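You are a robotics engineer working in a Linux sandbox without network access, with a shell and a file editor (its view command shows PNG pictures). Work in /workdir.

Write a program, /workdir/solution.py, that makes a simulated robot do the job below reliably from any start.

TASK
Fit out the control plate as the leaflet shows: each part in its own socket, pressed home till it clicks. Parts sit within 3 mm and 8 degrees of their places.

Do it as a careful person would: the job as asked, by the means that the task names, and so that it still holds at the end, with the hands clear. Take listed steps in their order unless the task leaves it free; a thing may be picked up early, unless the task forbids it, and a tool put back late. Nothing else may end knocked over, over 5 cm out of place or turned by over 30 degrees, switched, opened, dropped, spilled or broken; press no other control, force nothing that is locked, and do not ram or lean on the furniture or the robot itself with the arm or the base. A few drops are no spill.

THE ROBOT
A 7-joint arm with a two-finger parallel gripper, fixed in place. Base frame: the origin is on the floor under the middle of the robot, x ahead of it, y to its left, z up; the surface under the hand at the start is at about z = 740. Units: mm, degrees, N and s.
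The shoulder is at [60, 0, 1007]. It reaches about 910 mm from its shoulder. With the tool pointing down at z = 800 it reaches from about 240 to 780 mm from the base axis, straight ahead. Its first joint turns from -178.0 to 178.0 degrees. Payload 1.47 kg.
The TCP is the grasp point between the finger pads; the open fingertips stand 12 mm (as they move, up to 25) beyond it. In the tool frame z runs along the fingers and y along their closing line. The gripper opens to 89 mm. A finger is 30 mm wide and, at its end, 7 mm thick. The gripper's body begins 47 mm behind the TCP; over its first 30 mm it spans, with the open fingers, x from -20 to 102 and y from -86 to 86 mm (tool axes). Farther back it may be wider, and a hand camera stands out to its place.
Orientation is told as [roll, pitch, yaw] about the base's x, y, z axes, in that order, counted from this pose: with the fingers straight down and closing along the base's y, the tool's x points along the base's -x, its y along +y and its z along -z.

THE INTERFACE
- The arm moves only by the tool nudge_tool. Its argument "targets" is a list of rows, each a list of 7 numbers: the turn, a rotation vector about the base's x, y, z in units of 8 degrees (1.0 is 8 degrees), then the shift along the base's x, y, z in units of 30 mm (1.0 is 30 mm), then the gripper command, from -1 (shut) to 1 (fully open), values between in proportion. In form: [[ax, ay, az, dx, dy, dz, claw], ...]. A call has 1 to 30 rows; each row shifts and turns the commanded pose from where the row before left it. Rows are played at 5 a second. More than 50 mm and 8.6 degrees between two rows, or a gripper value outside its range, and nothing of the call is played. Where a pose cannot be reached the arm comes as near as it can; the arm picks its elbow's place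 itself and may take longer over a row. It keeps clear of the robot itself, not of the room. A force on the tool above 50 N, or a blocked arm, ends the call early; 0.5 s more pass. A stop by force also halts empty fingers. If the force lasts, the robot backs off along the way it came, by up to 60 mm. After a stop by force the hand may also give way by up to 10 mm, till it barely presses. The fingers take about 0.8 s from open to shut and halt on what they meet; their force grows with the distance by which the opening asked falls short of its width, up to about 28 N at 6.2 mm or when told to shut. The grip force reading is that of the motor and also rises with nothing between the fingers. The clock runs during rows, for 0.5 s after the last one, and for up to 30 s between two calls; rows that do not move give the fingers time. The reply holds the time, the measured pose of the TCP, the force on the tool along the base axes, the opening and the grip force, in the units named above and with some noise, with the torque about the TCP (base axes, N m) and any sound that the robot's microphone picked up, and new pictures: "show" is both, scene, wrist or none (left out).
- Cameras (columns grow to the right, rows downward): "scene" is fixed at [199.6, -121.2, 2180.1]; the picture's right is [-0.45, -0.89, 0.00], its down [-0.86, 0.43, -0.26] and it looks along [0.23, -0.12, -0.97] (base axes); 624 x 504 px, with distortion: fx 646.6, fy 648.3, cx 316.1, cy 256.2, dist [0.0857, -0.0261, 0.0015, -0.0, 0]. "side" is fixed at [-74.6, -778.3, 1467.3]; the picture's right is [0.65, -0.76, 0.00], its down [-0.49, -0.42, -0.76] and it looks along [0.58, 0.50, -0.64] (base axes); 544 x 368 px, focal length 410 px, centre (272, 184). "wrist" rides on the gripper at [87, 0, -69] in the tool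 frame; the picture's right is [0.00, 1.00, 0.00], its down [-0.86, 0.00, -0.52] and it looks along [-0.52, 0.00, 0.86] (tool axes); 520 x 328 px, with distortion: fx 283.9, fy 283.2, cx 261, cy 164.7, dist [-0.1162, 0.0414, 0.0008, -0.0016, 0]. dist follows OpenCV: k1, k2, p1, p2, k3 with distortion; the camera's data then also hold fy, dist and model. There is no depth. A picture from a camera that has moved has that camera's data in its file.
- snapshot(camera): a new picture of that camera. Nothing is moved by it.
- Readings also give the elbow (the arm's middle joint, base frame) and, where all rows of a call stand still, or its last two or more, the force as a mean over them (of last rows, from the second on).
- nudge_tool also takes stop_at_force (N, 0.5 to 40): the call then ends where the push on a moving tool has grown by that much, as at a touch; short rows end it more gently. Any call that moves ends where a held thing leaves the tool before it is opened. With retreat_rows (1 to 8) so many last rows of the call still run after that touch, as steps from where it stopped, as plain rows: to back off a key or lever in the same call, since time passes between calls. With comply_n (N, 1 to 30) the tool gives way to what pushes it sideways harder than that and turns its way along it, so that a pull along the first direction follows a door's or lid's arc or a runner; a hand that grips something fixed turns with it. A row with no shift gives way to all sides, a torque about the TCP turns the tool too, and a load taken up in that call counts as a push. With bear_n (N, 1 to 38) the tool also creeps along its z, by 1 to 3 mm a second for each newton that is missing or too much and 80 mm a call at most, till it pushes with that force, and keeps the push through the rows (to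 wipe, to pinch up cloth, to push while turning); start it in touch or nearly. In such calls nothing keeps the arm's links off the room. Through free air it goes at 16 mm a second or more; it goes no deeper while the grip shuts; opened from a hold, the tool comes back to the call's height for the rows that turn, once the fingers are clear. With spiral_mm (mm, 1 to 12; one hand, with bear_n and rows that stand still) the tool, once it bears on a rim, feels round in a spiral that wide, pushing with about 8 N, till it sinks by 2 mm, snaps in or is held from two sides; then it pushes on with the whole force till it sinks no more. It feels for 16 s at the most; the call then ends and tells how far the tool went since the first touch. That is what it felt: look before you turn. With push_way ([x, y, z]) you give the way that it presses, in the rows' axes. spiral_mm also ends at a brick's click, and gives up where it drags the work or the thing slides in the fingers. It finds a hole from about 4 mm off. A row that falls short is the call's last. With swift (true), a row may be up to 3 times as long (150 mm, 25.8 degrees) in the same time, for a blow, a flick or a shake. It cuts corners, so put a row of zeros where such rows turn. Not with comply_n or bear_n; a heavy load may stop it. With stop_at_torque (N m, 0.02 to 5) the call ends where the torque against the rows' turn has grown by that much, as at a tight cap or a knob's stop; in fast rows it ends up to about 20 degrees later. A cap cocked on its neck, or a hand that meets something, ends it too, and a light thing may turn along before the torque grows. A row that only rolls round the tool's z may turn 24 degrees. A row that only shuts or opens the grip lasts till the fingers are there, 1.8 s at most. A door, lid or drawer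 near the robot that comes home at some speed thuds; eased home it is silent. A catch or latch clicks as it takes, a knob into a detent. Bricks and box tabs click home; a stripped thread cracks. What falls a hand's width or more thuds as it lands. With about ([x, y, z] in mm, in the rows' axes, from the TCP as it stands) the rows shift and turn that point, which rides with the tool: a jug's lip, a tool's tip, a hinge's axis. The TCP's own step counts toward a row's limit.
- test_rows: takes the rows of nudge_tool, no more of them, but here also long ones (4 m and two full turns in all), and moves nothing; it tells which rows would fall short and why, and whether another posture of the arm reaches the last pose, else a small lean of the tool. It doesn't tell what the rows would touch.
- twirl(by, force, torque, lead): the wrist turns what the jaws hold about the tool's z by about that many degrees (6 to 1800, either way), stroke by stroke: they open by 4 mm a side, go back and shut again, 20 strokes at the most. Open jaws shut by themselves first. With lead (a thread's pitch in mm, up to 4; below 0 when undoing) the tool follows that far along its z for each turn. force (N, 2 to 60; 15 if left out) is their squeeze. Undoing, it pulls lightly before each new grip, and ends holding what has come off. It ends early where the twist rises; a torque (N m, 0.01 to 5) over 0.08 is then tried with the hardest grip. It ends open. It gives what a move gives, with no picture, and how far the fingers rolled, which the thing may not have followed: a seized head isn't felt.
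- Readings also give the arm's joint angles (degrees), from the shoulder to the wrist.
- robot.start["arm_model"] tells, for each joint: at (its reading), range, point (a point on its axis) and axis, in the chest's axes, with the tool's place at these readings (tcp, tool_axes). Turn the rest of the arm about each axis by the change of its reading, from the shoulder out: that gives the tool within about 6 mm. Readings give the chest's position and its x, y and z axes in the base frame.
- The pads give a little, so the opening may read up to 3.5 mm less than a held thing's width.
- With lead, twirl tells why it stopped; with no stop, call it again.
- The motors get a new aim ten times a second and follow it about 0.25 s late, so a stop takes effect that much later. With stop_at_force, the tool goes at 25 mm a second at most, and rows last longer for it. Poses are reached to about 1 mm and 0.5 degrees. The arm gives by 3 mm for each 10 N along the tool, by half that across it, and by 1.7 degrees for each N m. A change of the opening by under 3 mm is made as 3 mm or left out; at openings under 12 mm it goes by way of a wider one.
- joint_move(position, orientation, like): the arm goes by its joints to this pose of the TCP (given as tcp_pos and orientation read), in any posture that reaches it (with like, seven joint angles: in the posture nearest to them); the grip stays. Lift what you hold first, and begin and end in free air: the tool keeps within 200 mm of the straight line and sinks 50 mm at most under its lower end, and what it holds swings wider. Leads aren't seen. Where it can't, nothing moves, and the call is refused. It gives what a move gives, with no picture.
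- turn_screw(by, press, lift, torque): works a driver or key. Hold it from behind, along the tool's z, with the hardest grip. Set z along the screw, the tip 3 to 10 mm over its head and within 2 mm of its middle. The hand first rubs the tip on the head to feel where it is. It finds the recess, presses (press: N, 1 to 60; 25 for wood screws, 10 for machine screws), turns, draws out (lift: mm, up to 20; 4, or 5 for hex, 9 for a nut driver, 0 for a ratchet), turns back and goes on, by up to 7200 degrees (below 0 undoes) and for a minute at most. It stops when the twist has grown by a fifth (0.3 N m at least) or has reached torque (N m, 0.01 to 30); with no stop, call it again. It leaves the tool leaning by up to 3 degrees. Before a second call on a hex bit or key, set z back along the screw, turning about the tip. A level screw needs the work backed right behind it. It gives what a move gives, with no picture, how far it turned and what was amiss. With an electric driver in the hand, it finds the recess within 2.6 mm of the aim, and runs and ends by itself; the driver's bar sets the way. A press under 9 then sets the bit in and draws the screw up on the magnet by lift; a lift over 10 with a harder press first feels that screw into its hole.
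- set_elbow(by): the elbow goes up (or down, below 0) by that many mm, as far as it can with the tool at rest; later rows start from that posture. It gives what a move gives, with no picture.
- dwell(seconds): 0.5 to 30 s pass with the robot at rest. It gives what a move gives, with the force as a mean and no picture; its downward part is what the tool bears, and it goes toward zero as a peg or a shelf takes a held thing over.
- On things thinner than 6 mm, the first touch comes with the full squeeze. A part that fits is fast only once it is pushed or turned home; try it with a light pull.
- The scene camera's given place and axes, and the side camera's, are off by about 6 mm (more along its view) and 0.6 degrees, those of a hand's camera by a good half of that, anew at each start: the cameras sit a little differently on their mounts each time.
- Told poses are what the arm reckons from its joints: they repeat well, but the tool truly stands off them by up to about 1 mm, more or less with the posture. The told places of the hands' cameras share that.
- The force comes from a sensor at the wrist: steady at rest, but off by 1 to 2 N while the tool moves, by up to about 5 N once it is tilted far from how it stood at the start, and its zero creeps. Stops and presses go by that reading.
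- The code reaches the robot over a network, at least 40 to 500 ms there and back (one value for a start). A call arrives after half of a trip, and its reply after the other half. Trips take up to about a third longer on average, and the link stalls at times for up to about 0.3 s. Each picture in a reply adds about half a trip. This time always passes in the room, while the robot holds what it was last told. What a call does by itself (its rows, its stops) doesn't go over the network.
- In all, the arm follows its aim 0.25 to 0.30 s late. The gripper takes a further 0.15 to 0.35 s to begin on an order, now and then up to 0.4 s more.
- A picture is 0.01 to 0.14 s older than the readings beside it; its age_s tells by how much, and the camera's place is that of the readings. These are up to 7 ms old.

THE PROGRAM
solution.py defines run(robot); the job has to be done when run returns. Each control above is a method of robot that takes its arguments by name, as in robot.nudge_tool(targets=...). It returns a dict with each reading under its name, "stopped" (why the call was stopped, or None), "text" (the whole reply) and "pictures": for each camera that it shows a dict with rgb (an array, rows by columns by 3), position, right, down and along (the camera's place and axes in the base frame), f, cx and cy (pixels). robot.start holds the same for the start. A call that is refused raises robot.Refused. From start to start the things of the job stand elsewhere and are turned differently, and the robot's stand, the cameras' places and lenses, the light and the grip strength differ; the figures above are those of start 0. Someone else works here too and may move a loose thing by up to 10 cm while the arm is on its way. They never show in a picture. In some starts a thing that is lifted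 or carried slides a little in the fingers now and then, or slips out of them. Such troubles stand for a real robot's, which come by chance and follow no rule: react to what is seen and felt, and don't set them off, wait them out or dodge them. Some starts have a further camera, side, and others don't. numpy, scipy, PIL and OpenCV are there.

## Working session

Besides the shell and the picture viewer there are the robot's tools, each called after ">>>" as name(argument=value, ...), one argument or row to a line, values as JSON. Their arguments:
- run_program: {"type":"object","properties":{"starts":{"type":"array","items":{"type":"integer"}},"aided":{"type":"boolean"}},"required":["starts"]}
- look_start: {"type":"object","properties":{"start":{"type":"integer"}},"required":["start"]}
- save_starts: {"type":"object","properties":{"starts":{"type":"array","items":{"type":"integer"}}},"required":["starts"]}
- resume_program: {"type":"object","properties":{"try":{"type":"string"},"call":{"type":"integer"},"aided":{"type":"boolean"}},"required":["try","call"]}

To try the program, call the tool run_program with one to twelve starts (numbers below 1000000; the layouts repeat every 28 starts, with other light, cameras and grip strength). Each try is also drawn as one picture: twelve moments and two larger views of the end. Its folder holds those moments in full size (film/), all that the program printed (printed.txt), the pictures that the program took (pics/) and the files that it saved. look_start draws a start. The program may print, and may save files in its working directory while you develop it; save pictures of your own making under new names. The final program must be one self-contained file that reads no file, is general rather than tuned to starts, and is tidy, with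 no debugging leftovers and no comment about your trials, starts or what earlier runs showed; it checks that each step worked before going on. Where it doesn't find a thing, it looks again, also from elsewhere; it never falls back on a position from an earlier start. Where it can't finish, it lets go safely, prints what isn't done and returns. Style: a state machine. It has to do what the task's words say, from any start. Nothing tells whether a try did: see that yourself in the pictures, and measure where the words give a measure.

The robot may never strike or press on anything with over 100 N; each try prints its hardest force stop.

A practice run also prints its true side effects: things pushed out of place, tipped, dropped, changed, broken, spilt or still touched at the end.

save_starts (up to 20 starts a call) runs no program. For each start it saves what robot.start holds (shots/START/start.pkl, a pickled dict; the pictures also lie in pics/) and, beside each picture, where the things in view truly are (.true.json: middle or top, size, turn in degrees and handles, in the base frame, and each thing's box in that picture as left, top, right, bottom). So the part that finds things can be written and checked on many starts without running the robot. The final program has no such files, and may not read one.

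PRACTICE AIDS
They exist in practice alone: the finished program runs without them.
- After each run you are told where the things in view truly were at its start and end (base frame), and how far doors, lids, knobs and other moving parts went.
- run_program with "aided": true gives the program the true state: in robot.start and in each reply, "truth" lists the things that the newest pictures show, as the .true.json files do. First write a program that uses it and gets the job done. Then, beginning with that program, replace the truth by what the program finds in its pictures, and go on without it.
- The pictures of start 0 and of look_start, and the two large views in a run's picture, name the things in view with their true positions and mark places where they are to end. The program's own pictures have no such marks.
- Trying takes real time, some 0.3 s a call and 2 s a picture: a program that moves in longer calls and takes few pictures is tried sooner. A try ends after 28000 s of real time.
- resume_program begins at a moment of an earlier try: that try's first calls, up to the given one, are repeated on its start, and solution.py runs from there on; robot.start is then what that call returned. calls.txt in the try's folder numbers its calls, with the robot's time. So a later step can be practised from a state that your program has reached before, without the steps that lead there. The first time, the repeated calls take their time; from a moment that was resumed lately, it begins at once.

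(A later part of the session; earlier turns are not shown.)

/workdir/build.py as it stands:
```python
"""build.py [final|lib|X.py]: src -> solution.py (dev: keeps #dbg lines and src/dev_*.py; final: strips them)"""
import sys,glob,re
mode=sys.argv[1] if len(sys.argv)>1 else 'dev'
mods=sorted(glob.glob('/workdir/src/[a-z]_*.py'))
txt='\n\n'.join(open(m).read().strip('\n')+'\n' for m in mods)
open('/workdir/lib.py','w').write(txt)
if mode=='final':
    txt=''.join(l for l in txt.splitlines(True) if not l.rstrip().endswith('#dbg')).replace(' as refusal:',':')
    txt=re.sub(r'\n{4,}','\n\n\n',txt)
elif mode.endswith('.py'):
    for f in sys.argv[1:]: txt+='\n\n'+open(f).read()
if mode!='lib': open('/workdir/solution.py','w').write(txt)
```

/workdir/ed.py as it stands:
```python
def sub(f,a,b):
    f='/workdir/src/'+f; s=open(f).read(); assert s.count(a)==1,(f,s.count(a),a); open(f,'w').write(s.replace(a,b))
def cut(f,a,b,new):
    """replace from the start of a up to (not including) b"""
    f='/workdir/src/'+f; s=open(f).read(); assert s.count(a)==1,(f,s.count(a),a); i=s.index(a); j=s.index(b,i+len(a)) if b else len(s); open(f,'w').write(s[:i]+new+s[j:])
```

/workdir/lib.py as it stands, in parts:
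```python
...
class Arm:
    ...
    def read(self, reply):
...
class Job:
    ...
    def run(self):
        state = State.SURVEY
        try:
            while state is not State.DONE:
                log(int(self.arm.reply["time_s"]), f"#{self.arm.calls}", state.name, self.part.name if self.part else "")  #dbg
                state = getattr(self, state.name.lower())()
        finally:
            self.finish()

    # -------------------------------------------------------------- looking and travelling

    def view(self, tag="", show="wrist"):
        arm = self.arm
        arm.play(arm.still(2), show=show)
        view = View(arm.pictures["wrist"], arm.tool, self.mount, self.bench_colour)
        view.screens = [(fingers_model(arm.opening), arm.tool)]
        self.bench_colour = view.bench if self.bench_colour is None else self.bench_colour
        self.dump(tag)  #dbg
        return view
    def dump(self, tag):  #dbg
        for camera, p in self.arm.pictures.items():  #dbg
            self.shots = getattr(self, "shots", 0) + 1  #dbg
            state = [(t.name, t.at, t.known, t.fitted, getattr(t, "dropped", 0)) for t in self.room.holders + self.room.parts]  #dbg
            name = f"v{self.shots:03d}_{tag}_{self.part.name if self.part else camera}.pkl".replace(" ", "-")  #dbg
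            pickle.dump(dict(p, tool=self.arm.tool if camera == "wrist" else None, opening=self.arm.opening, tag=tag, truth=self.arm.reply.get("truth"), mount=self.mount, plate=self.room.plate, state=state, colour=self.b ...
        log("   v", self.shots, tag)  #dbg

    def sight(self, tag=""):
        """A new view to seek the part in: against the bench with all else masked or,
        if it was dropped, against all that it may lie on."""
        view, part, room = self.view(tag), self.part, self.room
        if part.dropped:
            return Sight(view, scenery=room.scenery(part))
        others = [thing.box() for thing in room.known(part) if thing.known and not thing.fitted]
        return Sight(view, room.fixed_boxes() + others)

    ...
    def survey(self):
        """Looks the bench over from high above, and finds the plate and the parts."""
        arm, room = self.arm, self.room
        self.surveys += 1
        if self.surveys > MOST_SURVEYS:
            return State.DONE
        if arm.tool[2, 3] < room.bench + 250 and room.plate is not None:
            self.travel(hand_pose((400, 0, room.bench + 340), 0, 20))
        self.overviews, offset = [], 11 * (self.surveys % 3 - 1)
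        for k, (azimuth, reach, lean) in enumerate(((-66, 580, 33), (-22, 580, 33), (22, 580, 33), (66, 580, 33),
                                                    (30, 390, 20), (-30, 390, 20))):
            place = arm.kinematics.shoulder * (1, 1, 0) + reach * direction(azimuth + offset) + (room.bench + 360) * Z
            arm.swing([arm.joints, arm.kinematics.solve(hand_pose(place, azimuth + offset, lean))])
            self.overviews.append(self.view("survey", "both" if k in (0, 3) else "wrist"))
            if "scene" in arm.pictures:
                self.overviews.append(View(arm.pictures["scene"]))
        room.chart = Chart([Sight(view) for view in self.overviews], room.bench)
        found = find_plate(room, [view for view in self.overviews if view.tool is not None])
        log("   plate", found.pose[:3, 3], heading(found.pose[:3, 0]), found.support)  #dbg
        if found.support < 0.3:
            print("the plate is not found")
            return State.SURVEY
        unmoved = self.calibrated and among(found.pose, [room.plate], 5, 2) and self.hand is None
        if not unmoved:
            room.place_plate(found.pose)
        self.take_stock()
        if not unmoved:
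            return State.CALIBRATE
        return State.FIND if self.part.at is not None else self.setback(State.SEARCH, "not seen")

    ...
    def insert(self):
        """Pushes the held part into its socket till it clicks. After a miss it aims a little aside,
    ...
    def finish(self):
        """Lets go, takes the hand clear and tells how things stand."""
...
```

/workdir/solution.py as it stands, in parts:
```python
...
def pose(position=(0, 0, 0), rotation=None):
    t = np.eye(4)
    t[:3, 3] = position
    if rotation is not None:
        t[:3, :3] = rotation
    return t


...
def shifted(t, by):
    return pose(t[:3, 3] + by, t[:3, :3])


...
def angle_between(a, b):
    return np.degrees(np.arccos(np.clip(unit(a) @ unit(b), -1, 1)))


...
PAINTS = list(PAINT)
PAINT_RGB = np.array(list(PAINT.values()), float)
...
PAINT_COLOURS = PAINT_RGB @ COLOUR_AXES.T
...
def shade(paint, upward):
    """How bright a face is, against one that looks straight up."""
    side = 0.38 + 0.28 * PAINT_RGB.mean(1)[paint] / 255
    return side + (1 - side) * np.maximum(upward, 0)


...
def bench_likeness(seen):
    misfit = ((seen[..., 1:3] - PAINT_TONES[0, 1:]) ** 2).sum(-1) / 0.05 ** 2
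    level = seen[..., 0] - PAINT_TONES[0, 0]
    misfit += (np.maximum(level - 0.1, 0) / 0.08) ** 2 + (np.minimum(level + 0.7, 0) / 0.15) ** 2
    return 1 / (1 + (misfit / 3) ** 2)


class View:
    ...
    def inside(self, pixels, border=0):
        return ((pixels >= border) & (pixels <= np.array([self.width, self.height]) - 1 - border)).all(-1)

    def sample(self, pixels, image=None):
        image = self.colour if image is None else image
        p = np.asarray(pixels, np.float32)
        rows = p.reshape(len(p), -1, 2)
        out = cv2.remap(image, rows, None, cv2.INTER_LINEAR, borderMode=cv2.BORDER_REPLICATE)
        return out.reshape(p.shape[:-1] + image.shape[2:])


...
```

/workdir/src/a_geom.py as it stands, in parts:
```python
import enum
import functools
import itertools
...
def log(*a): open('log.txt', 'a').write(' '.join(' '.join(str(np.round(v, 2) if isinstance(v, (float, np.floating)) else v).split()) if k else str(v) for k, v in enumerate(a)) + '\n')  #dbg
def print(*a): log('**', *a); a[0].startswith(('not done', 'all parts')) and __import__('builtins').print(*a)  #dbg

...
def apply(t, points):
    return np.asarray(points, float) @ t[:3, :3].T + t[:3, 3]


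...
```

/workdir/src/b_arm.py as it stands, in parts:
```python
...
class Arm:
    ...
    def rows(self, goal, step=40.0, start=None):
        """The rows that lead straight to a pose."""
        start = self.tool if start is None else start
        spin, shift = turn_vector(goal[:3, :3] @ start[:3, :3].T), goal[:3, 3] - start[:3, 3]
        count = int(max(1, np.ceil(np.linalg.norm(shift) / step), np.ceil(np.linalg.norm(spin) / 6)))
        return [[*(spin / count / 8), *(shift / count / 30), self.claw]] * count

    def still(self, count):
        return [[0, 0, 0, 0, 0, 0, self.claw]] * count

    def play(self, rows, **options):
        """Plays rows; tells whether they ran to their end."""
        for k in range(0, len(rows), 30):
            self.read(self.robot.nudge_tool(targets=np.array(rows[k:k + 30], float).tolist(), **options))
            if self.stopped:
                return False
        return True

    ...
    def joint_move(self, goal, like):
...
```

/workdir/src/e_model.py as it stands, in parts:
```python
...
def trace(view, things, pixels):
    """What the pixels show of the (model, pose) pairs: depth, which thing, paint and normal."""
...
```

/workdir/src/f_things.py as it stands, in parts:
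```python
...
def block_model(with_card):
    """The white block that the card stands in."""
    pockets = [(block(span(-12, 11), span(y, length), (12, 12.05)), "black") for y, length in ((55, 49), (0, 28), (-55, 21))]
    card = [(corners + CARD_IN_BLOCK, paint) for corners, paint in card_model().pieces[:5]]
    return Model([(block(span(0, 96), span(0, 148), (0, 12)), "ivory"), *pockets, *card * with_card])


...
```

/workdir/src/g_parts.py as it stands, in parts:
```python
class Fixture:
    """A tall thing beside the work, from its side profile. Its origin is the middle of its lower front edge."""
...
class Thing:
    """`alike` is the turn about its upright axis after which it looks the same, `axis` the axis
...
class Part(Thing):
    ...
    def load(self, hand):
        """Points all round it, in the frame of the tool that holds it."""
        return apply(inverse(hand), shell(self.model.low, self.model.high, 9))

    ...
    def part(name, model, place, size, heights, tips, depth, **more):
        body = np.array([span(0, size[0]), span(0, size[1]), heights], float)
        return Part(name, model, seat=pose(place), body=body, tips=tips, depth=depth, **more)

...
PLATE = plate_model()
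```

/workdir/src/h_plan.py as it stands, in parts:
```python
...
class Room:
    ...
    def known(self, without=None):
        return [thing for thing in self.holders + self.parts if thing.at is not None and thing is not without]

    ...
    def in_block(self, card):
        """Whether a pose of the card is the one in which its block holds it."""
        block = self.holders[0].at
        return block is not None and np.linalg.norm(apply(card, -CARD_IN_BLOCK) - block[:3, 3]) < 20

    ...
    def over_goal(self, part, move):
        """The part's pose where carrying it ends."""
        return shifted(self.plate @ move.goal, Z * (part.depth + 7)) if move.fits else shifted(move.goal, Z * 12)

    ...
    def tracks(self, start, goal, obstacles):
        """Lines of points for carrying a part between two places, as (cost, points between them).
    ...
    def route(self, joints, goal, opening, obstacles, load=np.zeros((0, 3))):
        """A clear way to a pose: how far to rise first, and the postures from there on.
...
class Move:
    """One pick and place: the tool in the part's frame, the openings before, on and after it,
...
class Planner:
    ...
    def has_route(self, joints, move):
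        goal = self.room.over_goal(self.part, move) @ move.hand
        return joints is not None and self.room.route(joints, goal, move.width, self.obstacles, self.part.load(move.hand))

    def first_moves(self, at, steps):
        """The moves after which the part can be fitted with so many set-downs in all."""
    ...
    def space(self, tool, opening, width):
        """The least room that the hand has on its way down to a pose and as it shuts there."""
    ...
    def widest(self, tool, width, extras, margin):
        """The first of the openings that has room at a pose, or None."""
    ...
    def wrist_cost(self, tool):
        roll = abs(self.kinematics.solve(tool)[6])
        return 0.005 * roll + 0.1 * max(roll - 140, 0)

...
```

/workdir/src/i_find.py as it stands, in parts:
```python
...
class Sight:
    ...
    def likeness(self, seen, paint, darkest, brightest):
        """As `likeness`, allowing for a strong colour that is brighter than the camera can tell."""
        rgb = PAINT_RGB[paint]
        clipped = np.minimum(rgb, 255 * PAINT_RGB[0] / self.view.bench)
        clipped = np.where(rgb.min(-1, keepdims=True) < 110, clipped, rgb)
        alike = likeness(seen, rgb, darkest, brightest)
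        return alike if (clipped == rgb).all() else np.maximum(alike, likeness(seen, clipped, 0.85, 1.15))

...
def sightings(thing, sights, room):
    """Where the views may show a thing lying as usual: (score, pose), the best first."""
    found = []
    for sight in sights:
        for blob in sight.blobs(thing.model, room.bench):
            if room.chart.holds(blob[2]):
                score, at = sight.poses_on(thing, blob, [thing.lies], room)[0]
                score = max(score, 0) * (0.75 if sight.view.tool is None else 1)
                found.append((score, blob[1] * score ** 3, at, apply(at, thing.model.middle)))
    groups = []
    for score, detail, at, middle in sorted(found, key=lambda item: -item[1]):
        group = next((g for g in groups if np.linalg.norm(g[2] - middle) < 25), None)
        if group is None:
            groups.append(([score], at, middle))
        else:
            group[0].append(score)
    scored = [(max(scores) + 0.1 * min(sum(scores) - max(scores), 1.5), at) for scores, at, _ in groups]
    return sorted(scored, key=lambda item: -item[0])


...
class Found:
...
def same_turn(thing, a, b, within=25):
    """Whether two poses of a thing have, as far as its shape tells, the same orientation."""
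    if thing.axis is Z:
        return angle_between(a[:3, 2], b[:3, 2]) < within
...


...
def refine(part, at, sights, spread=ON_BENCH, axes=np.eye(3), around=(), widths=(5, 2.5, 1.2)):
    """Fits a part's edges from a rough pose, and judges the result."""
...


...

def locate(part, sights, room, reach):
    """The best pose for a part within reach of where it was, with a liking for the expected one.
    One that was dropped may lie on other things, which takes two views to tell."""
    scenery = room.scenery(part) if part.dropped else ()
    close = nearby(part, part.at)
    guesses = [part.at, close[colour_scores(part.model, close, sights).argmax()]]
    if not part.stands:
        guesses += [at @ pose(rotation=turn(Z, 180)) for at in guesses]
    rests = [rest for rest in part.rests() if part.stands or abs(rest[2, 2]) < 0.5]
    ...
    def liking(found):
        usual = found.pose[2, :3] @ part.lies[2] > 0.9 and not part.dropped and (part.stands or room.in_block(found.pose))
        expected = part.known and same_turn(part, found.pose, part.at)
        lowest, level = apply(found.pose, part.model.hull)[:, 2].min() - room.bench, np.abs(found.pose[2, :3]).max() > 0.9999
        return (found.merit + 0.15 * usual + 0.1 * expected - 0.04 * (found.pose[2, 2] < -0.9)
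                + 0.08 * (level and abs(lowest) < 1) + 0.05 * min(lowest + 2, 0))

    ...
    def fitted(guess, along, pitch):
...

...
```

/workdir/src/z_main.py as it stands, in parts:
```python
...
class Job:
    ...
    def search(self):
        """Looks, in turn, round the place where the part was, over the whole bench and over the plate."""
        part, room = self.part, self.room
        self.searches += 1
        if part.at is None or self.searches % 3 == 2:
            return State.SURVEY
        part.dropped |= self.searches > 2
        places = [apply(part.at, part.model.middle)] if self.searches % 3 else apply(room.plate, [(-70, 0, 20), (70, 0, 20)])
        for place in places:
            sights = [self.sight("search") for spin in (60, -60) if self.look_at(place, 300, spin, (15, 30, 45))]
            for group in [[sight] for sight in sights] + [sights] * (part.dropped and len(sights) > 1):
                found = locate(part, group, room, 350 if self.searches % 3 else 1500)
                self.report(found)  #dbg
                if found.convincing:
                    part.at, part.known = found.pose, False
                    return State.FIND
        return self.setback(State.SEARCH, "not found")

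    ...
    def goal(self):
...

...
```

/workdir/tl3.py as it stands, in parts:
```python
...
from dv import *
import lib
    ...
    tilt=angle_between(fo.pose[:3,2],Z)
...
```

```bash
cd /workdir && cat src/e_model.py src/f_things.py
```

```text
# ------------------------------------------------------------------ solid models and their fit to pictures

def block(x, y, z, bevel=0.0):
    """The corners of a box over three ranges, with bevelled edges."""
    low, high = np.array([x, y, z], float).T
    corners = np.array(list(itertools.product((-1, 1), repeat=3)))
    if not bevel:
        return (low + high) / 2 + corners * (high - low) / 2
    return np.vstack([(low + high) / 2 + corners * ((high - low) / 2 - bevel * (1 - axis)) for axis in np.eye(3)])


def span(middle, size):
    return middle - size / 2, middle + size / 2


def lathe(x, y, profile, sides=24):
    """The corners of a round solid with an upright axis, from (radius, height) pairs."""
    a = np.arange(sides) * 2 * np.pi / sides
    return np.vstack([np.column_stack([x + r * np.cos(a), y + r * np.sin(a), z + 0 * a]) for r, z in profile])


def prism(outline, z):
    return np.array([(x, y, h) for h in z for x, y in outline], float)


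def all_round(count):
    """Directions spread evenly over the sphere."""
    k = np.arange(count) + 0.5
    z, angle = 1 - 2 * k / count, 2.39996 * k
    return np.column_stack([np.sqrt(1 - z * z) * np.cos(angle), np.sqrt(1 - z * z) * np.sin(angle), z])


SIDES = all_round(600)


class Model:
    """A thing as a union of convex pieces, each given as (corners, paint)."""

    def __init__(self, pieces):
        self.pieces = pieces
        self.corners = np.vstack([p[0] for p in pieces])
        planes, paints, edges, self.first_face, base = [], [], [], [], 0
        for corners, paint in pieces:
            hull = ConvexHull(corners)
            same = np.abs(hull.equations[:, None] - hull.equations[None]).max(2) < 1e-5
            kept, face = np.unique(same.argmax(1), return_inverse=True)
            face = face + len(planes)
            self.first_face.append(len(planes))
            planes.extend(hull.equations[kept])
            paints.extend([PAINTS.index(paint)] * len(kept))
            for i, (triangle, neighbours) in enumerate(zip(hull.simplices, hull.neighbors)):
                for k, j in enumerate(neighbours):
                    if face[i] < face[j]:
                        edges.append((*(np.delete(triangle, k) + base), face[i], face[j]))
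            base += len(corners)
        self.planes, self.paints, self.edges = np.array(planes), np.array(paints), np.array(edges)
        self.first_face.append(len(planes))
        self.low, self.high = self.corners.min(0), self.corners.max(0)
        self.middle = (self.low + self.high) / 2
        self.balls = np.array([(*p[0].mean(0), np.linalg.norm(p[0] - p[0].mean(0), axis=1).max()) for p in pieces])
        self.hull = self.corners[ConvexHull(self.corners).vertices]

    def skin(self):
        """Points on the outer surface: their places, normals, paints and the areas they stand for.
        A small white mark counts for more than its area."""
        random, found = np.random.default_rng(0), []
        hulls = [ConvexHull(corners) for corners, _ in self.pieces]
        total = sum(hull.area for hull in hulls)
        for hull, (corners, paint) in zip(hulls, self.pieces):
            area = hull.area * (5 if paint == "white" and hull.volume < 20 else 1)
            count = int(14 + 460 * area / total)
            a, b, c = corners[hull.simplices].transpose(1, 0, 2)
            areas = np.cumsum(np.linalg.norm(np.cross(b - a, c - a), axis=1))
            k = np.searchsorted(areas, (np.arange(count) + 0.5) / count * areas[-1])
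            share = random.dirichlet(np.ones(3), count)
            points, normals = np.einsum("ij,jik->ik", share, [a[k], b[k], c[k]]), hull.equations[k, :3]
            probes = np.column_stack([points + 0.04 * normals, np.ones(count)])
            bare = np.all([(probes @ other.equations.T).max(1) > 0 for other in hulls], axis=0)
            found.append(np.column_stack([points, normals, np.tile((PAINTS.index(paint), area / count), (count, 1))])[bare])
        found = np.vstack(found)
        return found[:, :3], found[:, 3:6], found[:, 6].astype(int), found[:, 7]

    def in_sight(self):
        """For each of the SIDES, which points of the skin show from there."""
        rays = self.skin[0] - (self.middle + 300 * SIDES[:, None])
        return np.array([self.cast(np.eye(4), self.middle + 300 * side, unit(ray))[0] > np.linalg.norm(ray, axis=1) - 1
                         for side, ray in zip(SIDES, rays)])

    def box(self, at):
        return at @ pose(self.middle), (self.high - self.low) / 2

    def boxes(self, at):
        return [(at @ pose((c.min(0) + c.max(0)) / 2), np.ptp(c, axis=0) / 2)
                for c, _ in self.pieces if np.ptp(c, axis=0).min() > 1]

    def cast(self, at, origin, rays):
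        """How far each ray goes till it meets the model at this pose, and which face it meets."""
        origin, rays = apply(inverse(at), origin), rays @ at[:3, :3]
        depth, face = np.full(len(rays), np.inf), np.full(len(rays), -1)
        to_balls = self.balls[:, :3] - origin
        near = (to_balls ** 2).sum(1)[:, None] - (to_balls @ rays.T) ** 2 < self.balls[:, 3:] ** 2
        heights = self.planes[:, :3] @ origin + self.planes[:, 3]
        for k in np.flatnonzero(near.any(1)):
            a, b = self.first_face[k:k + 2]
            chosen = np.flatnonzero(near[k])
            slope = self.planes[a:b, :3] @ rays[chosen].T + 1e-12
            reach = -heights[a:b, None] / slope
            entries = np.where(slope < 0, reach, -np.inf)
            entry = entries.max(0)
            hit = (entry < np.where(slope > 0, reach, np.inf).min(0)) & (entry > 0) & (entry < depth[chosen])
            depth[chosen[hit]] = entry[hit]
            face[chosen[hit]] = a + entries[:, hit].argmax(0)
        return depth, face


def trace(view, things, pixels):
    """What the pixels show of the (model, pose) pairs: depth, which thing, paint and normal."""
    rays = view.rays(pixels)
    depth, which = np.full(len(rays), np.inf), np.full(len(rays), -1)
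    paint, normal = np.zeros(len(rays), int), np.tile(Z, (len(rays), 1))
    for k, (model, at) in enumerate(things):
        d, face = model.cast(at, view.pose[:3, 3], rays)
        hit = d < depth
        depth[hit], which[hit], paint[hit] = d[hit], k, model.paints[face[hit]]
        normal[hit] = model.planes[face[hit], :3] @ at[:3, :3].T
    return depth, which, paint, normal


class Outline:
    """Points on a model's visible edges in a view, and the picture's edges across each of them."""

    def __init__(self, model, at, view, reach, spacing=2.5, around=()):
        eye = apply(inverse(at), view.pose[:3, 3])
        facing = model.planes[:, :3] @ eye + model.planes[:, 3] > 0
        e = model.edges
        sharp = (model.planes[e[:, 2], :3] * model.planes[e[:, 3], :3]).sum(1) < 0.85
        e = e[(facing[e[:, 2]] != facing[e[:, 3]]) | (facing[e[:, 2]] & sharp)]
        a, b = model.corners[e[:, 0]], model.corners[e[:, 1]]
        lengths = np.linalg.norm(view.project(apply(at, a)) - view.project(apply(at, b)), axis=1).clip(0, 900)
        total = np.cumsum(lengths)
        marks = np.arange(spacing / 2, total[-1], spacing)
        k = np.searchsorted(total, marks)
        self.ends, self.share = e[k, :2], (1 - (total[k] - marks) / lengths[k])[:, None]
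        self.local = a[k] + (b[k] - a[k]) * self.share
        self.points = apply(at, self.local)
        self.pixels = view.project(self.points)
        self.along = unit(view.project(self.points + 0.2 * unit(b - a)[k] @ at[:3, :3].T) - self.pixels)
        self.keep(view.inside(self.pixels, 4) & (apply(inverse(view.pose), self.points)[:, 2] > 20))
        if len(self.points):
            self.judge(model, at, view, around)
        self.view = view
        if len(self.points):
            self.search(view, reach)

    def keep(self, chosen):
        for name, value in list(vars(self).items()):
            setattr(self, name, value[chosen])

    def judge(self, model, at, view, around):
        """Keeps the points that are in sight and part two unlike surfaces."""
        self.across = self.along @ np.array([[0, 1.0], [-1, 0]])
        probes = self.pixels + np.array([0, -1.3, 1.3])[:, None, None] * self.across
        things = [(model, at), *view.screens, *around]
        depth, which, paint, normal = trace(view, things, probes.reshape(-1, 2))
        colour = (PAINT_COLOURS[paint] * shade(paint, normal[:, 2])[:, None]).reshape(3, -1, 3)
        depth, which, paint, normal = (v.reshape(3, len(self.points), *v.shape[1:]) for v in (depth, which, paint, normal))
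        distance = np.linalg.norm(self.points - view.pose[:3, 3], axis=1)
        crease = paint[1] == paint[2]
        unlike = ~crease | ((normal[1] * normal[2]).sum(1) < 0.85)
        hidden = (depth[0] < distance - 0.6) | ((which > 0) & (depth < distance - 3)).any(0)
        self.step = colour[2] - colour[1]
        contrast = np.linalg.norm(self.step, axis=1)
        self.trust = np.where(crease, 0.3, np.clip(contrast / 50, 0.5, 1))
        self.sureness = np.where(crease, 0.3, np.clip(contrast / 70, 0, 0.95)) * view.light
        self.keep(unlike & ~hidden & (which[1:] == 0).any(0))

    def search(self, view, reach):
        """Finds the steps of colour along each point's normal: their places and strengths."""
        s = np.arange(-reach - 1, reach + 1.01, 0.5)
        line = self.pixels[:, None] + s[:, None] * self.across[:, None]
        profile = sum(view.sample(line + t * self.along[:, None]) for t in (-1, 0, 1)) / 3
        slope = profile[:, 2:] - profile[:, :-2]
        size = np.linalg.norm(slope, axis=2) + 1e-6
        agree = (slope @ unit(self.step)[:, :, None])[..., 0] / size
        left, mid, right = size[:, :-2], size[:, 1:-1], size[:, 2:]
        peak = (mid > left) & (mid >= right)
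        self.places = s[2:-2] + 0.25 * (left - right) / np.minimum(left - 2 * mid + right, -1e-6) * peak
        strength = mid ** 2 / (mid ** 2 + 7.0 ** 2) * np.sqrt(mid / mid.max(1, keepdims=True))
        self.strengths = peak * strength * (1 - self.sureness[:, None] * np.clip(0.7 - agree[:, 1:-1], 0, 1))
        self.gradient = np.column_stack(
            [((view.project(self.points + 0.1 * axis) - self.pixels) * self.across).sum(1) for axis in np.eye(3)]) / 0.1

    def pull(self, moved, width):
        """For each point, moved by so many pixels: how far it is drawn on, and how firmly."""
        off = self.places - moved[:, None]
        weights = self.strengths * np.exp(-0.5 * (off / width) ** 2)
        total = weights.sum(1)
        return (weights * off).sum(1) / (total + 1e-9), self.trust * total / (total + 0.15)

    def support(self, width=0.9):
        """For each point, how well the picture bears it out."""
        return (self.strengths * np.exp(-0.5 * (self.places / width) ** 2)).max(1)

    def lever(self, frame):
        """How each point's offset changes with a small motion along and about this frame's axes."""
        g = self.gradient @ frame[:3, :3]
        return np.hstack([g, np.cross(apply(inverse(frame), self.points), g)])


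@dataclass
class Fit:
    pose: np.ndarray
    support: float


def small_motion(t):
    return np.concatenate([t[:3, 3], np.radians(turn_vector(t[:3, :3]))])


def stiffness(spread):
    return 1 / np.concatenate([spread[:3], np.radians(spread[3:])]) ** 2


def rate(model, at, views, spacing=2.5, around=()):
    """How well the views bear out a model's edges. Edges that fall together count as one."""
    support, trust = 0.0, 3.0
    for outline in (Outline(model, at, view, 2, spacing, around) for view in views):
        if len(outline.points):
            crowd = np.exp(-0.5 * cdist(outline.pixels, outline.pixels, "sqeuclidean")).sum(1)
            weights = outline.trust / np.maximum(crowd / 1.4, 1)
            support, trust = support + weights @ outline.support(), trust + weights.sum()
    return Fit(at, support / trust)


def fit(model, guess, views, spread, widths=(4, 2, 1), axes=np.eye(3), spacing=2.5, around=()):
    """Moves a model till its edges lie on those in the views. `spread` tells how far the guess
    may be off along and about `axes` (mm, degrees), `widths` how far each round searches (pixels)."""
    frame, moved, prior = pose(apply(guess, model.middle), axes), np.zeros(6), stiffness(spread)
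    at = guess
    for width in widths:
        outlines = [Outline(model, at, v, np.ceil(2.2 * width + 1), spacing, around) for v in views]
        outlines = [o for o in outlines if len(o.points)]
        levers = [o.lever(shifted(frame, axes @ moved[:3])) for o in outlines]
        step = np.zeros(6)
        for w in np.geomspace(width, 0.6 * width, 7):
            matrix, vector = np.diag(prior), -prior * (moved + step)
            for outline, lever in zip(outlines, levers):
                off, firmness = outline.pull(lever @ step, w)
                matrix += (lever.T * firmness) @ lever
                vector += lever.T @ (firmness * off)
            step += np.linalg.solve(matrix, vector)
        moved += step
        at = frame @ twist(moved) @ inverse(frame) @ guess
    return rate(model, at, views, spacing, around)


def fit_mount(model, at, views, mount, widths=(6, 4, 2.5, 1.5, 1, 1)):
    """Fits the place of the hand's camera together with the pose of a model that lies level."""
    count = 12 + 3 * len(views)
    prior = np.concatenate([stiffness((4, 4, 4, 0.6, 0.6, 0.6)), stiffness((30, 30, 8, 0.1, 0.1, 10)),
                            np.full(count - 12, 1 / 0.06 ** 2)])
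    state = np.concatenate([small_motion(mount), np.zeros(count - 6)])
    start = at
    for width in widths:
        outlines, levers = [], []
        for k, view in enumerate(views):
            outline = Outline(model, at, view, np.ceil(2.2 * width + 1), 4.0)
            if len(outline.points):
                lever = np.zeros((len(outline.points), count))
                lever[:, :6], lever[:, 6:12] = -outline.lever(view.pose), outline.lever(at)
                lever[:, 12 + 3 * k:15 + 3 * k] = -outline.gradient
                outlines.append(outline)
                levers.append(lever)
        step = np.zeros(count)
        for w in np.geomspace(width, 0.6 * width, 7):
            matrix, vector = np.diag(prior), -prior * (state + step)
            for outline, lever in zip(outlines, levers):
                off, firmness = outline.pull(lever @ step, w)
                matrix += (lever.T * firmness) @ lever
                vector += lever.T @ (firmness * off)
            step += np.linalg.solve(matrix, vector)
        state += step
        mount, at = twist(state[:6]), start @ twist(state[6:12])
        for view, sway in zip(views, state[12:].reshape(-1, 3)):
            view.pose = shifted(view.told @ mount, sway)
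    return mount, rate(model, at, views, 4.0)


def fingers_model(opening):
    tip, y = tip_reach(opening), opening / 2
    pad = block((-15.3, 15.3), (y, y + 7.3), (tip - 46, tip + 0.3))
    back = block((-8, 8), (y + 7, y + 15), (tip - 46, tip - 10))
    link = np.vstack([block((-16, 16), (y - 1, y + 18), (tip - 52, tip - 40)),
                      block((-16, 16), (12, 60 + 0.33 * opening), (-70, -50))])
    return Model([(piece * (1, side, 1), "finger") for side in (1, -1) for piece in (pad, back, link)])
# ------------------------------------------------------------------ the plate and its parts
# Sizes in mm. Each part's frame is parallel to the plate's when the part is fitted,
# and has its origin under the part's middle, at its lowest point.

SHEET = 9.4
RELAY_PINS = ((-6, -9), (6, -9), (-6, 9), (6, 9), (0, 2))
BOX_PINS = ((-13, 18), (13, 18), (-20, -18), (20, -18))
RELAY_BASES = {"orange": 38, "blue": 79, "yellow": 120}
HEADERS = {"green": (-108, 51), "brown": (-58, 30), "white": (-20, 23)}
LAMPS = {"red": -28, "green": -66}
FUSE_ROWS = (-35.5, -60.5)
RELAY_LETTERS = np.array([(side * x, y, 40) for side in (1, -1) for x in (4.7, 5.3, 5.9) for y in (-1.6, -2.4, -3.2)])
CARD_IN_BLOCK = np.array([33.0, 0.0, 5.0])


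def plate_model():
    def stand(x, y, width, depth, top, paint, bottom=SHEET):
        return block(span(x, width), span(y, depth), (bottom, top)), paint

    def hole(x, y, radius, z):
        return lathe(x, y, ((radius, z), (radius, z + 0.05)), 12), "hole"

    pieces = [stand(0, 0, 279.6, 169.6, SHEET, "steel", 6), stand(0, 0, 268, 13.6, 21, "grey"),
              stand(-118, 48, 35.4, 47.5, 43.8, "black"), stand(-118, 48, 24.2, 20, 43.9, "white", 43.8),
              stand(-58, 46, 62, 56, 21.5, "grey"), stand(-1, 46, 12, 55.8, 20.5, "blue"),
              stand(-1, 30, 2.5, 13, 20.55, "hole", 20.5), stand(-1, 54.5, 2.5, 28, 20.55, "hole", 20.5),
              stand(39, -48, 70, 58, 13.8, "black"), stand(125, -47, 23.6, 23.6, 18.5, "grey"),
              stand(125, -47, 5.6, 5.6, 29, "grey", 18.5)]
    pieces += [hole(-58 + x, 46 + y, 2.6, 21.5) for x, y in BOX_PINS]
    for paint, x in RELAY_BASES.items():
        pieces += [stand(x, 46, 26, 43.6, 23.5, "black"), stand(x, 27, 22, 4, 23.6, paint, 23.5)]
        pieces += [hole(x + dx, 46 + dy, 1.95, 23.5) for dx, dy in RELAY_PINS]
    pieces += [stand(x, -50, length + 4, 18, 20.5, "black") for x, length in HEADERS.values()]
    for x, y in itertools.product((19, 59), FUSE_ROWS):
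        pieces += [stand(x, y + side, 7.4, 2, 28.5, "brass", 17) for side in (-8.2, 8.2)]
    for paint, y in LAMPS.items():
        pieces += [(lathe(94, y, ((14, SHEET), (14, SHEET + 0.5))), paint),
                   (lathe(94, y, ((12, SHEET), (12, 17.4))), "black"),
                   (lathe(94, y, ((7.4, 17.4), (7.4, 24.6))), "white")]
    return Model(pieces)


def block_model(with_card):
    """The white block that the card stands in."""
    pockets = [(block(span(-12, 11), span(y, length), (12, 12.05)), "black") for y, length in ((55, 49), (0, 28), (-55, 21))]
    card = [(corners + CARD_IN_BLOCK, paint) for corners, paint in card_model().pieces[:5]]
    return Model([(block(span(0, 96), span(0, 148), (0, 12)), "ivory"), *pockets, *card * with_card])


def cradle_model():
    return Model([(block(span(0, 68), span(0, 76), (0, 8)), "ivory")])


def box_model():
    pins = [(lathe(x, y, ((0.8, 0), (2.1, 2), (2.1, 8.5)), 8), "brass") for x, y in BOX_PINS]
    return Model([(block(span(0, 56), span(0, 52), (8.5, 54.5), 3), "black"),
                  (block(span(0, 42), span(9, 20), (54.5, 54.6)), "white"),
                  (lathe(0, -13, ((6, 54.5), (6, 56)), 16), "red"), *pins])


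def card_model():
    return Model([(block(span(0, 12), span(0, 28), (37, 49.6), 1), "white"),
                  (block(span(0, 1.6), span(0, 52), (10.5, 48.5)), "board"),
                  (block(span(0, 12), span(0, 52), (7, 10.5), 0.5), "black"),
                  (block((0.8, 6), (4, 20), (14, 28.2), 0.6), "blue"),
                  (block((0.8, 4), (-20, -4), (14.6, 21.5)), "black"),
                  (block(span(0, 1.6), (-22, -10), (0, 7)), "brass"),
                  (block(span(0, 1.6), (-5, 22), (0, 7)), "brass")])


def relay_model(paint):
    pins = [(lathe(x, y, ((0.5, 0), (1.35, 1.7), (1.35, 7)), 8), "brass") for x, y in RELAY_PINS]
    return Model([(block(span(0, 22), span(0, 28), (7, 40), 1.5), paint),
                  (block(span(0, 17), span(0, 17), (40, 40.1)), "white"), *pins])


def plug_model(paint, length):
    def keyed(a, b, heights):
        return prism([(side * x, y) for side in (1, -1) for x, y in ((a, -b), (a, b - 3), (a - 3, b))], heights)

    nose = np.vstack([keyed(length / 2 - 1.5, 5, (2, 8)), keyed(length / 2 - 2.5, 4, (0,))])
    poles = np.arange(4.5, length, 7) - length / 2
    screws = [(lathe(x, 1, ((2.3, 28), (2.3, 28.5)), 10), "metal") for x in poles]
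    inlets = [(block(span(x, 4.4), (-8.05, -8), (16.2, 21.8)), "black") for x in poles]
    return Model([(block(span(0, length), span(0, 16), (8, 28), 1), paint), (nose, paint), *screws, *inlets])


def fuse_model():
    def lying(profile):
        return lathe(0, 0, profile)[:, [2, 0, 1]] + (0, 0, 7)

    caps = [(lying(((7, side * 15.4), (7, side * 24.6), (6, side * 25.5))), "metal") for side in (1, -1)]
    return Model([(lying(((6.85, -15.4), (6.85, 15.4))), "white"), *caps])


def cover_model():
    return Model([(block(span(0, 66), span(0, 53.8), (0, 26.3)), "clear")])


def lens_model(paint):
    return Model([(lathe(0, 0, ((10.95, 0), (10.95, 14.6), (8.5, 17.6))), f"{paint} glass"),
                  (lathe(0, 0, ((7.55, -0.05), (7.55, 0))), f"{paint} hollow")])


def knob_model():
    return Model([(lathe(0, 0, ((11.85, 0), (11.85, 17))), "black"),
                  (block(span(0, 2.2), (0.9, 10.25), (17, 17.85)), "white"),
                  (lathe(0, 0, ((3.6, -0.05), (3.6, 0)), 12), "hole")])
```

```bash
cd /workdir && cp -r src src_v3 && cat > /tmp/e2.py <<'E'
import sys,re; sys.path.insert(0,'/workdir')
from ed import *
sub('e_model.py','''        self.ends, self.share = e[k, :2], (1 - (total[k] - marks) / lengths[k])[:, None]
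        self.local = a[k] + (b[k] - a[k]) * self.share
        self.points = apply(at, self.local)
''','''        self.points = apply(at, b[k] + (a[k] - b[k]) * ((total[k] - marks) / lengths[k])[:, None])
''')
sub('e_model.py','''        self.view = view
        if len(self.points):
            self.search''','''        if len(self.points):
            self.search''')
f='/workdir/src/z_main.py'; s=open(f).read()
s=s.replace('def view(self, tag="", show="wrist")','def view(self, show="wrist")').replace('def sight(self, tag="")','def sight(self)')
s=s.replace('self.view("survey", "both"','self.view("both"').replace('self.view(tag)','self.view()')
s=re.sub(r'self\.(view|sight)\("(plate|find|key|search|approach|held|check|inspect)"\)',r'self.\1()',s)
s=s.replace('self.dump(tag)  #dbg','self.dump({"carry": "held", "calibrate": "plate"}.get(self.state, self.state))  #dbg')
s=s.replace('''                log(int(self.arm.reply["time_s"])''','''                self.state = state.name.lower(); log(int(self.arm.reply["time_s"])''')
s=s.replace('''        finally:
            self.finish()
''','''        except Exception as fault:
            log(__import__("traceback").format_exc())  #dbg
            print(f"cannot go on: {fault!r}")
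        self.finish()
''')
open(f,'w').write(s)
sub('a_geom.py','import enum\n','''"""Fits out the control plate as the leaflet shows, each part in its own socket.

The program surveys the bench, measures the plate, and then takes the parts in the leaflet's order.
It finds each by fitting a solid model to the pictures, stands it upright or fetches it nearer if
need be, pushes it into its socket till it clicks, and looks whether it is home. `Job` is the state
machine that does this. Lengths are in mm, angles in degrees and forces in N; a pose is a 4 x 4 matrix.
"""

import enum
''')
E
python3 /tmp/e2.py; grep -n "\.ends\|\.share\b\|\.local\b\|outline\.view" src/*.py *.py | grep -v "^lib.py\|^solution.py" | head; python3 build.py final; python3 -m pyflakes solution.py 2>&1 | head; awk 'length>120{print FILENAME": "FNR": "length}' solution.py | wc -l; awk 'length>120{print FNR": "$0}' solution.py; wc -l solution.py
```

```text
build.py:8:    txt=''.join(l for l in txt.splitlines(True) if not l.rstrip().endswith('#dbg')).replace(' as refusal:',':')
build.py:10:elif mode.endswith('.py'):
meas.py:26:                d=D[:,o.ends[:,0]]*(1-o.share)+D[:,o.ends[:,1]]*o.share
mont.py:3:    if f.endswith('.pkl'):
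sm.py:7:        if l.startswith('** ') and not l.endswith(': fitted') and 'all parts' not in l: out.append((l[3:],v))
python3.13: No module named pyflakes
29
270:             self.play([row for a, b in itertools.pairwise([self.tool, *way]) for row in self.rows(b, 20, a)] + self.still(1))
276:             self.read(self.robot.joint_move(position=goal[:3, 3].tolist(), orientation=angles.tolist(), like=like.tolist()))
575:             found.append(np.column_stack([points, normals, np.tile((PAINTS.index(paint), area / count), (count, 1))])[bare])
660:         depth, which, paint, normal = (v.reshape(3, len(self.points), *v.shape[1:]) for v in (depth, which, paint, normal))
836:     pockets = [(block(span(-12, 11), span(y, length), (12, 12.05)), "black") for y, length in ((55, 49), (0, 28), (-55, 21))]
922:     return [Fixture("paper", 421, ((0, 2), (147, 264), (3, 0))), Fixture("yellow", 150, side), Fixture("red", 150, side)]
1040:     parts += [part("fuse cover", cover_model(), (39, -48, 14), (66, 53.8), (0, 26.3), 10, 22.5, catch=2.5, push=18, alike=180)]
1063:         self.holders = [Thing("plug block", block_model(True), bare=block_model(False)), Thing("fuse cradle", cradle_model(), alike=180)]
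1094:         return [(PLATE, self.plate), *fixtures] + [(thing.bare or thing.model, thing.at) for thing in self.known(without)]
1215:             ways = [(cost + 5 * level, track, level) for cost, track in self.tracks(start[:3, 3], goal[:3, 3], obstacles)
1260:             for move in itertools.islice(self.first_moves(part.at, steps) if self.seatings and steps >= aside else (), 6):
1289:         return joints is not None and self.room.route(joints, goal, move.width, self.obstacles, self.part.load(move.hand))
1338:         return (self.widest(tool, width, (12, 8), 2.5) or width + 4) if self.space(tool, width + 4, width) > 0.5 else None
1370:                 options.append((merit + 0.1 * opening - self.wrist_cost(at @ hand), Move(hand, opening, width, release, seat, True)))
1384:                 options.append((strain + 0.1 * part.width(closing) + 25 * abs(closing[2]), np.column_stack([np.cross(y, z), y, z])))
1466:         alike[near] = np.maximum(alike[near], likeness(seen, PAINT_RGB[paint], 0.35, 1.1) if paint else bench_likeness(seen))
1593:             shown.append(sight.view.inside(pixels) & (local[..., 2] > 0) & (sight.view.sample(pixels, sight.shown) > 0.9))
1632:         painted = (likeness(seen, PAINT_RGB[PAINTS.index(fixture.paint)], 0.4, 1.25) * shown).sum(0) / (shown.sum(0) + 1e-6)
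1655:                 found.append((pose((*middle, self.bench + 135)), np.array([1.5 * self.CELL, (b - a) * self.CELL / 2, 135])))
1828:         if not any(np.linalg.norm(apply(other, part.model.middle) - middle) < apart and same_turn(part, at, other, turned)
1840:         poses = np.array([pose(middle - rotation @ model.middle, rotation) for middle, rotation in zip(middles, rotations)])
1843:     places = np.array([view.on_plane(pixel, room.bench + height) for view, pixel in blobs for height in range(8, 90, 7)])
1882:         usual = found.pose[2, :3] @ part.lies[2] > 0.9 and not part.dropped and (part.stands or room.in_block(found.pose))
1884:         lowest, level = apply(found.pose, part.model.hull)[:, 2].min() - room.bench, np.abs(found.pose[2, :3]).max() > 0.9999
1907:         return refine(part, guess, [sight], (2.5, 0.3, along, 0.3, pitch, 0.4), axes, [(PLATE, room.plate)], (4, 2.5, 1.5, 1))
1914:     results = [(0.08 * (gap(firm.pose, at)[0] < 1), firm), (0.04, slid)] + [(0, fitted(guess, 2, 4)) for guess in guesses]
1925:     results = [refine(part, shifted(seat, Z * height), sights, (0.5, 0.5, 3, 3, 3, 1.5), around=around, widths=(4, 2, 1))
2191:         places = [apply(part.at, part.model.middle)] if self.searches % 3 else apply(room.plate, [(-70, 0, 20), (70, 0, 20)])
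2375:         places = np.array(list(itertools.product(steps, [0] if self.part.axis is X else steps, [0]))) @ self.seat[:3, :3].T
2457 solution.py
```

```bash
cd /workdir && cp solution.py /tmp/before.py && cat > /tmp/e3.py <<'E'
import sys,re; sys.path.insert(0,'/workdir')
from ed import *
sub('b_arm.py','''            self.play([row for a, b in itertools.pairwise([self.tool, *way]) for row in self.rows(b, 20, a)] + self.still(1))
''','''            rows = [row for a, b in itertools.pairwise([self.tool, *way]) for row in self.rows(b, 20, a)]
            self.play(rows + self.still(1))
''')
sub('b_arm.py','''            self.read(self.robot.joint_move(position=goal[:3, 3].tolist(), orientation=angles.tolist(), like=like.tolist()))
''','''            self.read(self.robot.joint_move(position=goal[:3, 3].tolist(), orientation=angles.tolist(),
                                            like=like.tolist()))
''')
sub('e_model.py','''            found.append(np.column_stack([points, normals, np.tile((PAINTS.index(paint), area / count), (count, 1))])[bare])
''','''            traits = np.tile((PAINTS.index(paint), area / count), (count, 1))
            found.append(np.column_stack([points, normals, traits])[bare])
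''')
sub('e_model.py','''        depth, which, paint, normal = trace(view, things, probes.reshape(-1, 2))
        colour = (PAINT_COLOURS[paint] * shade(paint, normal[:, 2])[:, None]).reshape(3, -1, 3)
        depth, which, paint, normal = (v.reshape(3, len(self.points), *v.shape[1:]) for v in (depth, which, paint, normal))
''','''        depth, which, paint, normal = (v.reshape(3, len(self.points), *v.shape[1:])
                                       for v in trace(view, things, probes.reshape(-1, 2)))
        colour = PAINT_COLOURS[paint] * shade(paint, normal[..., 2])[..., None]
''')
sub('f_things.py','''(12, 12.05)), "black") for y, length in''','''(12, 12.05)), "black")
               for y, length in''')
sub('g_parts.py','''(3, 0))), Fixture("yellow", 150, side)''','''(3, 0))),
            Fixture("yellow", 150, side)''')
sub('g_parts.py','''10, 22.5, catch=2.5''','''10, 22.5,
                   catch=2.5''')
sub('h_plan.py','''bare=block_model(False)), Thing(''','''bare=block_model(False)),
                        Thing(''')
sub('h_plan.py','''        return [(PLATE, self.plate), *fixtures] + [(thing.bare or thing.model, thing.at) for thing in self.known(without)]
''','''        loose = [(thing.bare or thing.model, thing.at) for thing in self.known(without)]
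        return [(PLATE, self.plate), *fixtures, *loose]
''')
sub('h_plan.py','''            ways = [(cost + 5 * level, track, level) for cost, track in self.tracks(start[:3, 3], goal[:3, 3], obstacles)
                    for level in (25, 40, 55, 70, 90, 130)]
''','''            tracks = self.tracks(start[:3, 3], goal[:3, 3], obstacles)
            ways = [(cost + 5 * level, track, level) for cost, track in tracks for level in (25, 40, 55, 70, 90, 130)]
''')
sub('h_plan.py','''            for move in itertools.islice(self.first_moves(part.at, steps) if self.seatings and steps >= aside else (), 6):
''','''            moves = self.first_moves(part.at, steps) if self.seatings and steps >= aside else ()
            for move in itertools.islice(moves, 6):
''')
sub('h_plan.py','''        goal = self.room.over_goal(self.part, move) @ move.hand
        return joints is not None and self.room.route(joints, goal, move.width, self.obstacles, self.part.load(move.hand))
''','''        goal, load = self.room.over_goal(self.part, move) @ move.hand, self.part.load(move.hand)
        return joints is not None and self.room.route(joints, goal, move.width, self.obstacles, load)
''')
sub('h_plan.py','''        return (self.widest(tool, width, (12, 8), 2.5) or width + 4) if self.space(tool, width + 4, width) > 0.5 else None
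''','''        if self.space(tool, width + 4, width) <= 0.5:
            return None
        return self.widest(tool, width, (12, 8), 2.5) or width + 4
''')
sub('h_plan.py','''                options.append((merit + 0.1 * opening - self.wrist_cost(at @ hand), Move(hand, opening, width, release, seat, True)))
''','''                options.append((merit + 0.1 * opening - self.wrist_cost(at @ hand),
                                Move(hand, opening, width, release, seat, True)))
''')
sub('h_plan.py','''25 * abs(closing[2]), np.column_stack(''','''25 * abs(closing[2]),
                                np.column_stack(''')
sub('i_find.py','''        alike[near] = np.maximum(alike[near], likeness(seen, PAINT_RGB[paint], 0.35, 1.1) if paint else bench_likeness(seen))
''','''        agrees = likeness(seen, PAINT_RGB[paint], 0.35, 1.1) if paint else bench_likeness(seen)
        alike[near] = np.maximum(alike[near], agrees)
''')
sub('i_find.py','''            shown.append(sight.view.inside(pixels) & (local[..., 2] > 0) & (sight.view.sample(pixels, sight.shown) > 0.9))
''','''            unhidden = sight.view.sample(pixels, sight.shown) > 0.9
            shown.append(sight.view.inside(pixels) & (local[..., 2] > 0) & unhidden)
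''')
sub('i_find.py','''        painted = (likeness(seen, PAINT_RGB[PAINTS.index(fixture.paint)], 0.4, 1.25) * shown).sum(0) / (shown.sum(0) + 1e-6)
''','''        alike = likeness(seen, PAINT_RGB[PAINTS.index(fixture.paint)], 0.4, 1.25)
        painted = (alike * shown).sum(0) / (shown.sum(0) + 1e-6)
''')
sub('i_find.py','''                found.append((pose((*middle, self.bench + 135)), np.array([1.5 * self.CELL, (b - a) * self.CELL / 2, 135])))
''','''                halves = np.array([1.5 * self.CELL, (b - a) * self.CELL / 2, 135])
                found.append((pose((*middle, self.bench + 135)), halves))
''')
sub('i_find.py','''        if not any(np.linalg.norm(apply(other, part.model.middle) - middle) < apart and same_turn(part, at, other, turned)
                   for other in guesses):
''','''        if not any(np.linalg.norm(apply(other, part.model.middle) - middle) < apart
                   and same_turn(part, at, other, turned) for other in guesses):
''')
sub('i_find.py','''model.middle, rotation) for middle, rotation in zip''','''model.middle, rotation)
                          for middle, rotation in zip''')
sub('i_find.py','''room.bench + height) for view, pixel in blobs''','''room.bench + height)
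                       for view, pixel in blobs''')
sub('i_find.py','''        usual = found.pose[2, :3] @ part.lies[2] > 0.9 and not part.dropped and (part.stands or room.in_block(found.pose))
''','''        up = found.pose[2, :3]
        usual = up @ part.lies[2] > 0.9 and not part.dropped and (part.stands or room.in_block(found.pose))
''')
sub('i_find.py','''np.abs(found.pose[2, :3]).max() > 0.9999''','''np.abs(up).max() > 0.9999''')
sub('i_find.py','''0.04 * (found.pose[2, 2] < -0.9)''','''0.04 * (up[2] < -0.9)''')
sub('i_find.py','''        return refine(part, guess, [sight], (2.5, 0.3, along, 0.3, pitch, 0.4), axes, [(PLATE, room.plate)], (4, 2.5, 1.5, 1))
''','''        spread = (2.5, 0.3, along, 0.3, pitch, 0.4)
        return refine(part, guess, [sight], spread, axes, [(PLATE, room.plate)], (4, 2.5, 1.5, 1))
''')
sub('i_find.py','''(0.04, slid)] + [(0, fitted(guess, 2, 4)) for guess in guesses]
''','''(0.04, slid)]
    results += [(0, fitted(guess, 2, 4)) for guess in guesses]
''')
sub('i_find.py','''    results = [refine(part, shifted(seat, Z * height), sights, (0.5, 0.5, 3, 3, 3, 1.5), around=around, widths=(4, 2, 1))
               for height in (0, 3.5, part.depth)]
    found = max(results, key=lambda found: found.merit - 0.01 * (found.pose[2, 3] - seat[2, 3]))
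    return found.pose[2, 3] - seat[2, 3], angle_between(found.pose[:3, 2] if part.axis is not X else
                                                        np.cross(found.pose[:3, 0], seat[:3, 1]), Z), found
''','''    guesses = [shifted(seat, Z * height) for height in (0, 3.5, part.depth)]
    results = [refine(part, at, sights, (0.5, 0.5, 3, 3, 3, 1.5), around=around, widths=(4, 2, 1)) for at in guesses]
    found = max(results, key=lambda found: found.merit - 0.01 * (found.pose[2, 3] - seat[2, 3]))
    up = np.cross(found.pose[:3, 0], seat[:3, 1]) if part.axis is X else found.pose[:3, 2]
    return found.pose[2, 3] - seat[2, 3], angle_between(up, Z), found
''')
sub('z_main.py','''        places = [apply(part.at, part.model.middle)] if self.searches % 3 else apply(room.plate, [(-70, 0, 20), (70, 0, 20)])
        for place in places:
''','''        if self.searches % 3:
            places, reach = [apply(part.at, part.model.middle)], 350
        else:
            places, reach = apply(room.plate, [(-70, 0, 20), (70, 0, 20)]), 1500
        for place in places:
''')
sub('z_main.py','''room, 350 if self.searches % 3 else 1500)''','''room, reach)''')
sub('z_main.py','''        places = np.array(list(itertools.product(steps, [0] if self.part.axis is X else steps, [0]))) @ self.seat[:3, :3].T
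''','''        sideways = [0] if self.part.axis is X else steps
        places = np.array(list(itertools.product(steps, sideways, [0]))) @ self.seat[:3, :3].T
''')
E
python3 /tmp/e3.py; python3 build.py final; awk 'length>120{print FNR": "$0}' solution.py; python3 - <<'E'
import ast,re,collections
src=open('/workdir/solution.py').read(); t=ast.parse(src)
names=collections.Counter(re.findall(r'[A-Za-z_]\w*',src))
for n in ast.walk(t):
    if isinstance(n,(ast.FunctionDef,ast.ClassDef)) and names[n.name]<2: print('unused',n.name)
    if isinstance(n,ast.Assign):
        for x in ast.walk(n):
            if isinstance(x,ast.Name) and isinstance(x.ctx,ast.Store) and names[x.id]<2: print('unused var',x.id)
            if isinstance(x,ast.Attribute) and isinstance(x.ctx,ast.Store) and names[x.attr]<2: print('unused attr',x.attr)
for f in ast.walk(t):
    if isinstance(f,ast.FunctionDef):
        st={x.id for x in ast.walk(f) if isinstance(x,ast.Name) and isinstance(x.ctx,ast.Store)}|{a.arg for a in f.args.args}
        ld={x.id for x in ast.walk(f) if isinstance(x,ast.Name) and isinstance(x.ctx,ast.Load)}
        u=st-ld-{'_','self'}
        if u: print(f.name,'unused locals',u)
print([w for w in ('log','pickle','time','truth','dbg','open') if re.search(r'(?<![.\w])'+w+r'[(.]',src)])
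E
```

```text
unused survey
unused calibrate
unused choose
unused find
unused approach
unused carry
unused set_down
unused lost
unused insert
unused check
unused press
unused inspect
sightings unused locals {'detail'}
[]
```

```bash
cd /workdir && sed -i 's/for score, detail, at, middle in sorted/for score, _, at, middle in sorted/' src/i_find.py && python3 build.py && timeout 200 python3 tl3.py "022_start96/v0[23]*_find_*" 2>&1 | tail -8
```

```text
022_start96/v021_fi flame card [-0.8 -0.   0.7] tilt 0 0 yaw 0 0.69 0.71 lead 0.00
022_start96/v026_fi orange relay [-0.6  1.3  1.3] tilt 90 90 yaw 53 0.71 0.98 lead 0.05
022_start96/v032_fi blue relay [-1.1  1.   1.1] tilt 90 90 yaw -153 0.59 0.96 lead 0.05
022_start96/v038_fi yellow relay [-0.3  0.9  1.2] tilt 90 90 yaw 30 0.64 0.99 lead 0.07
```

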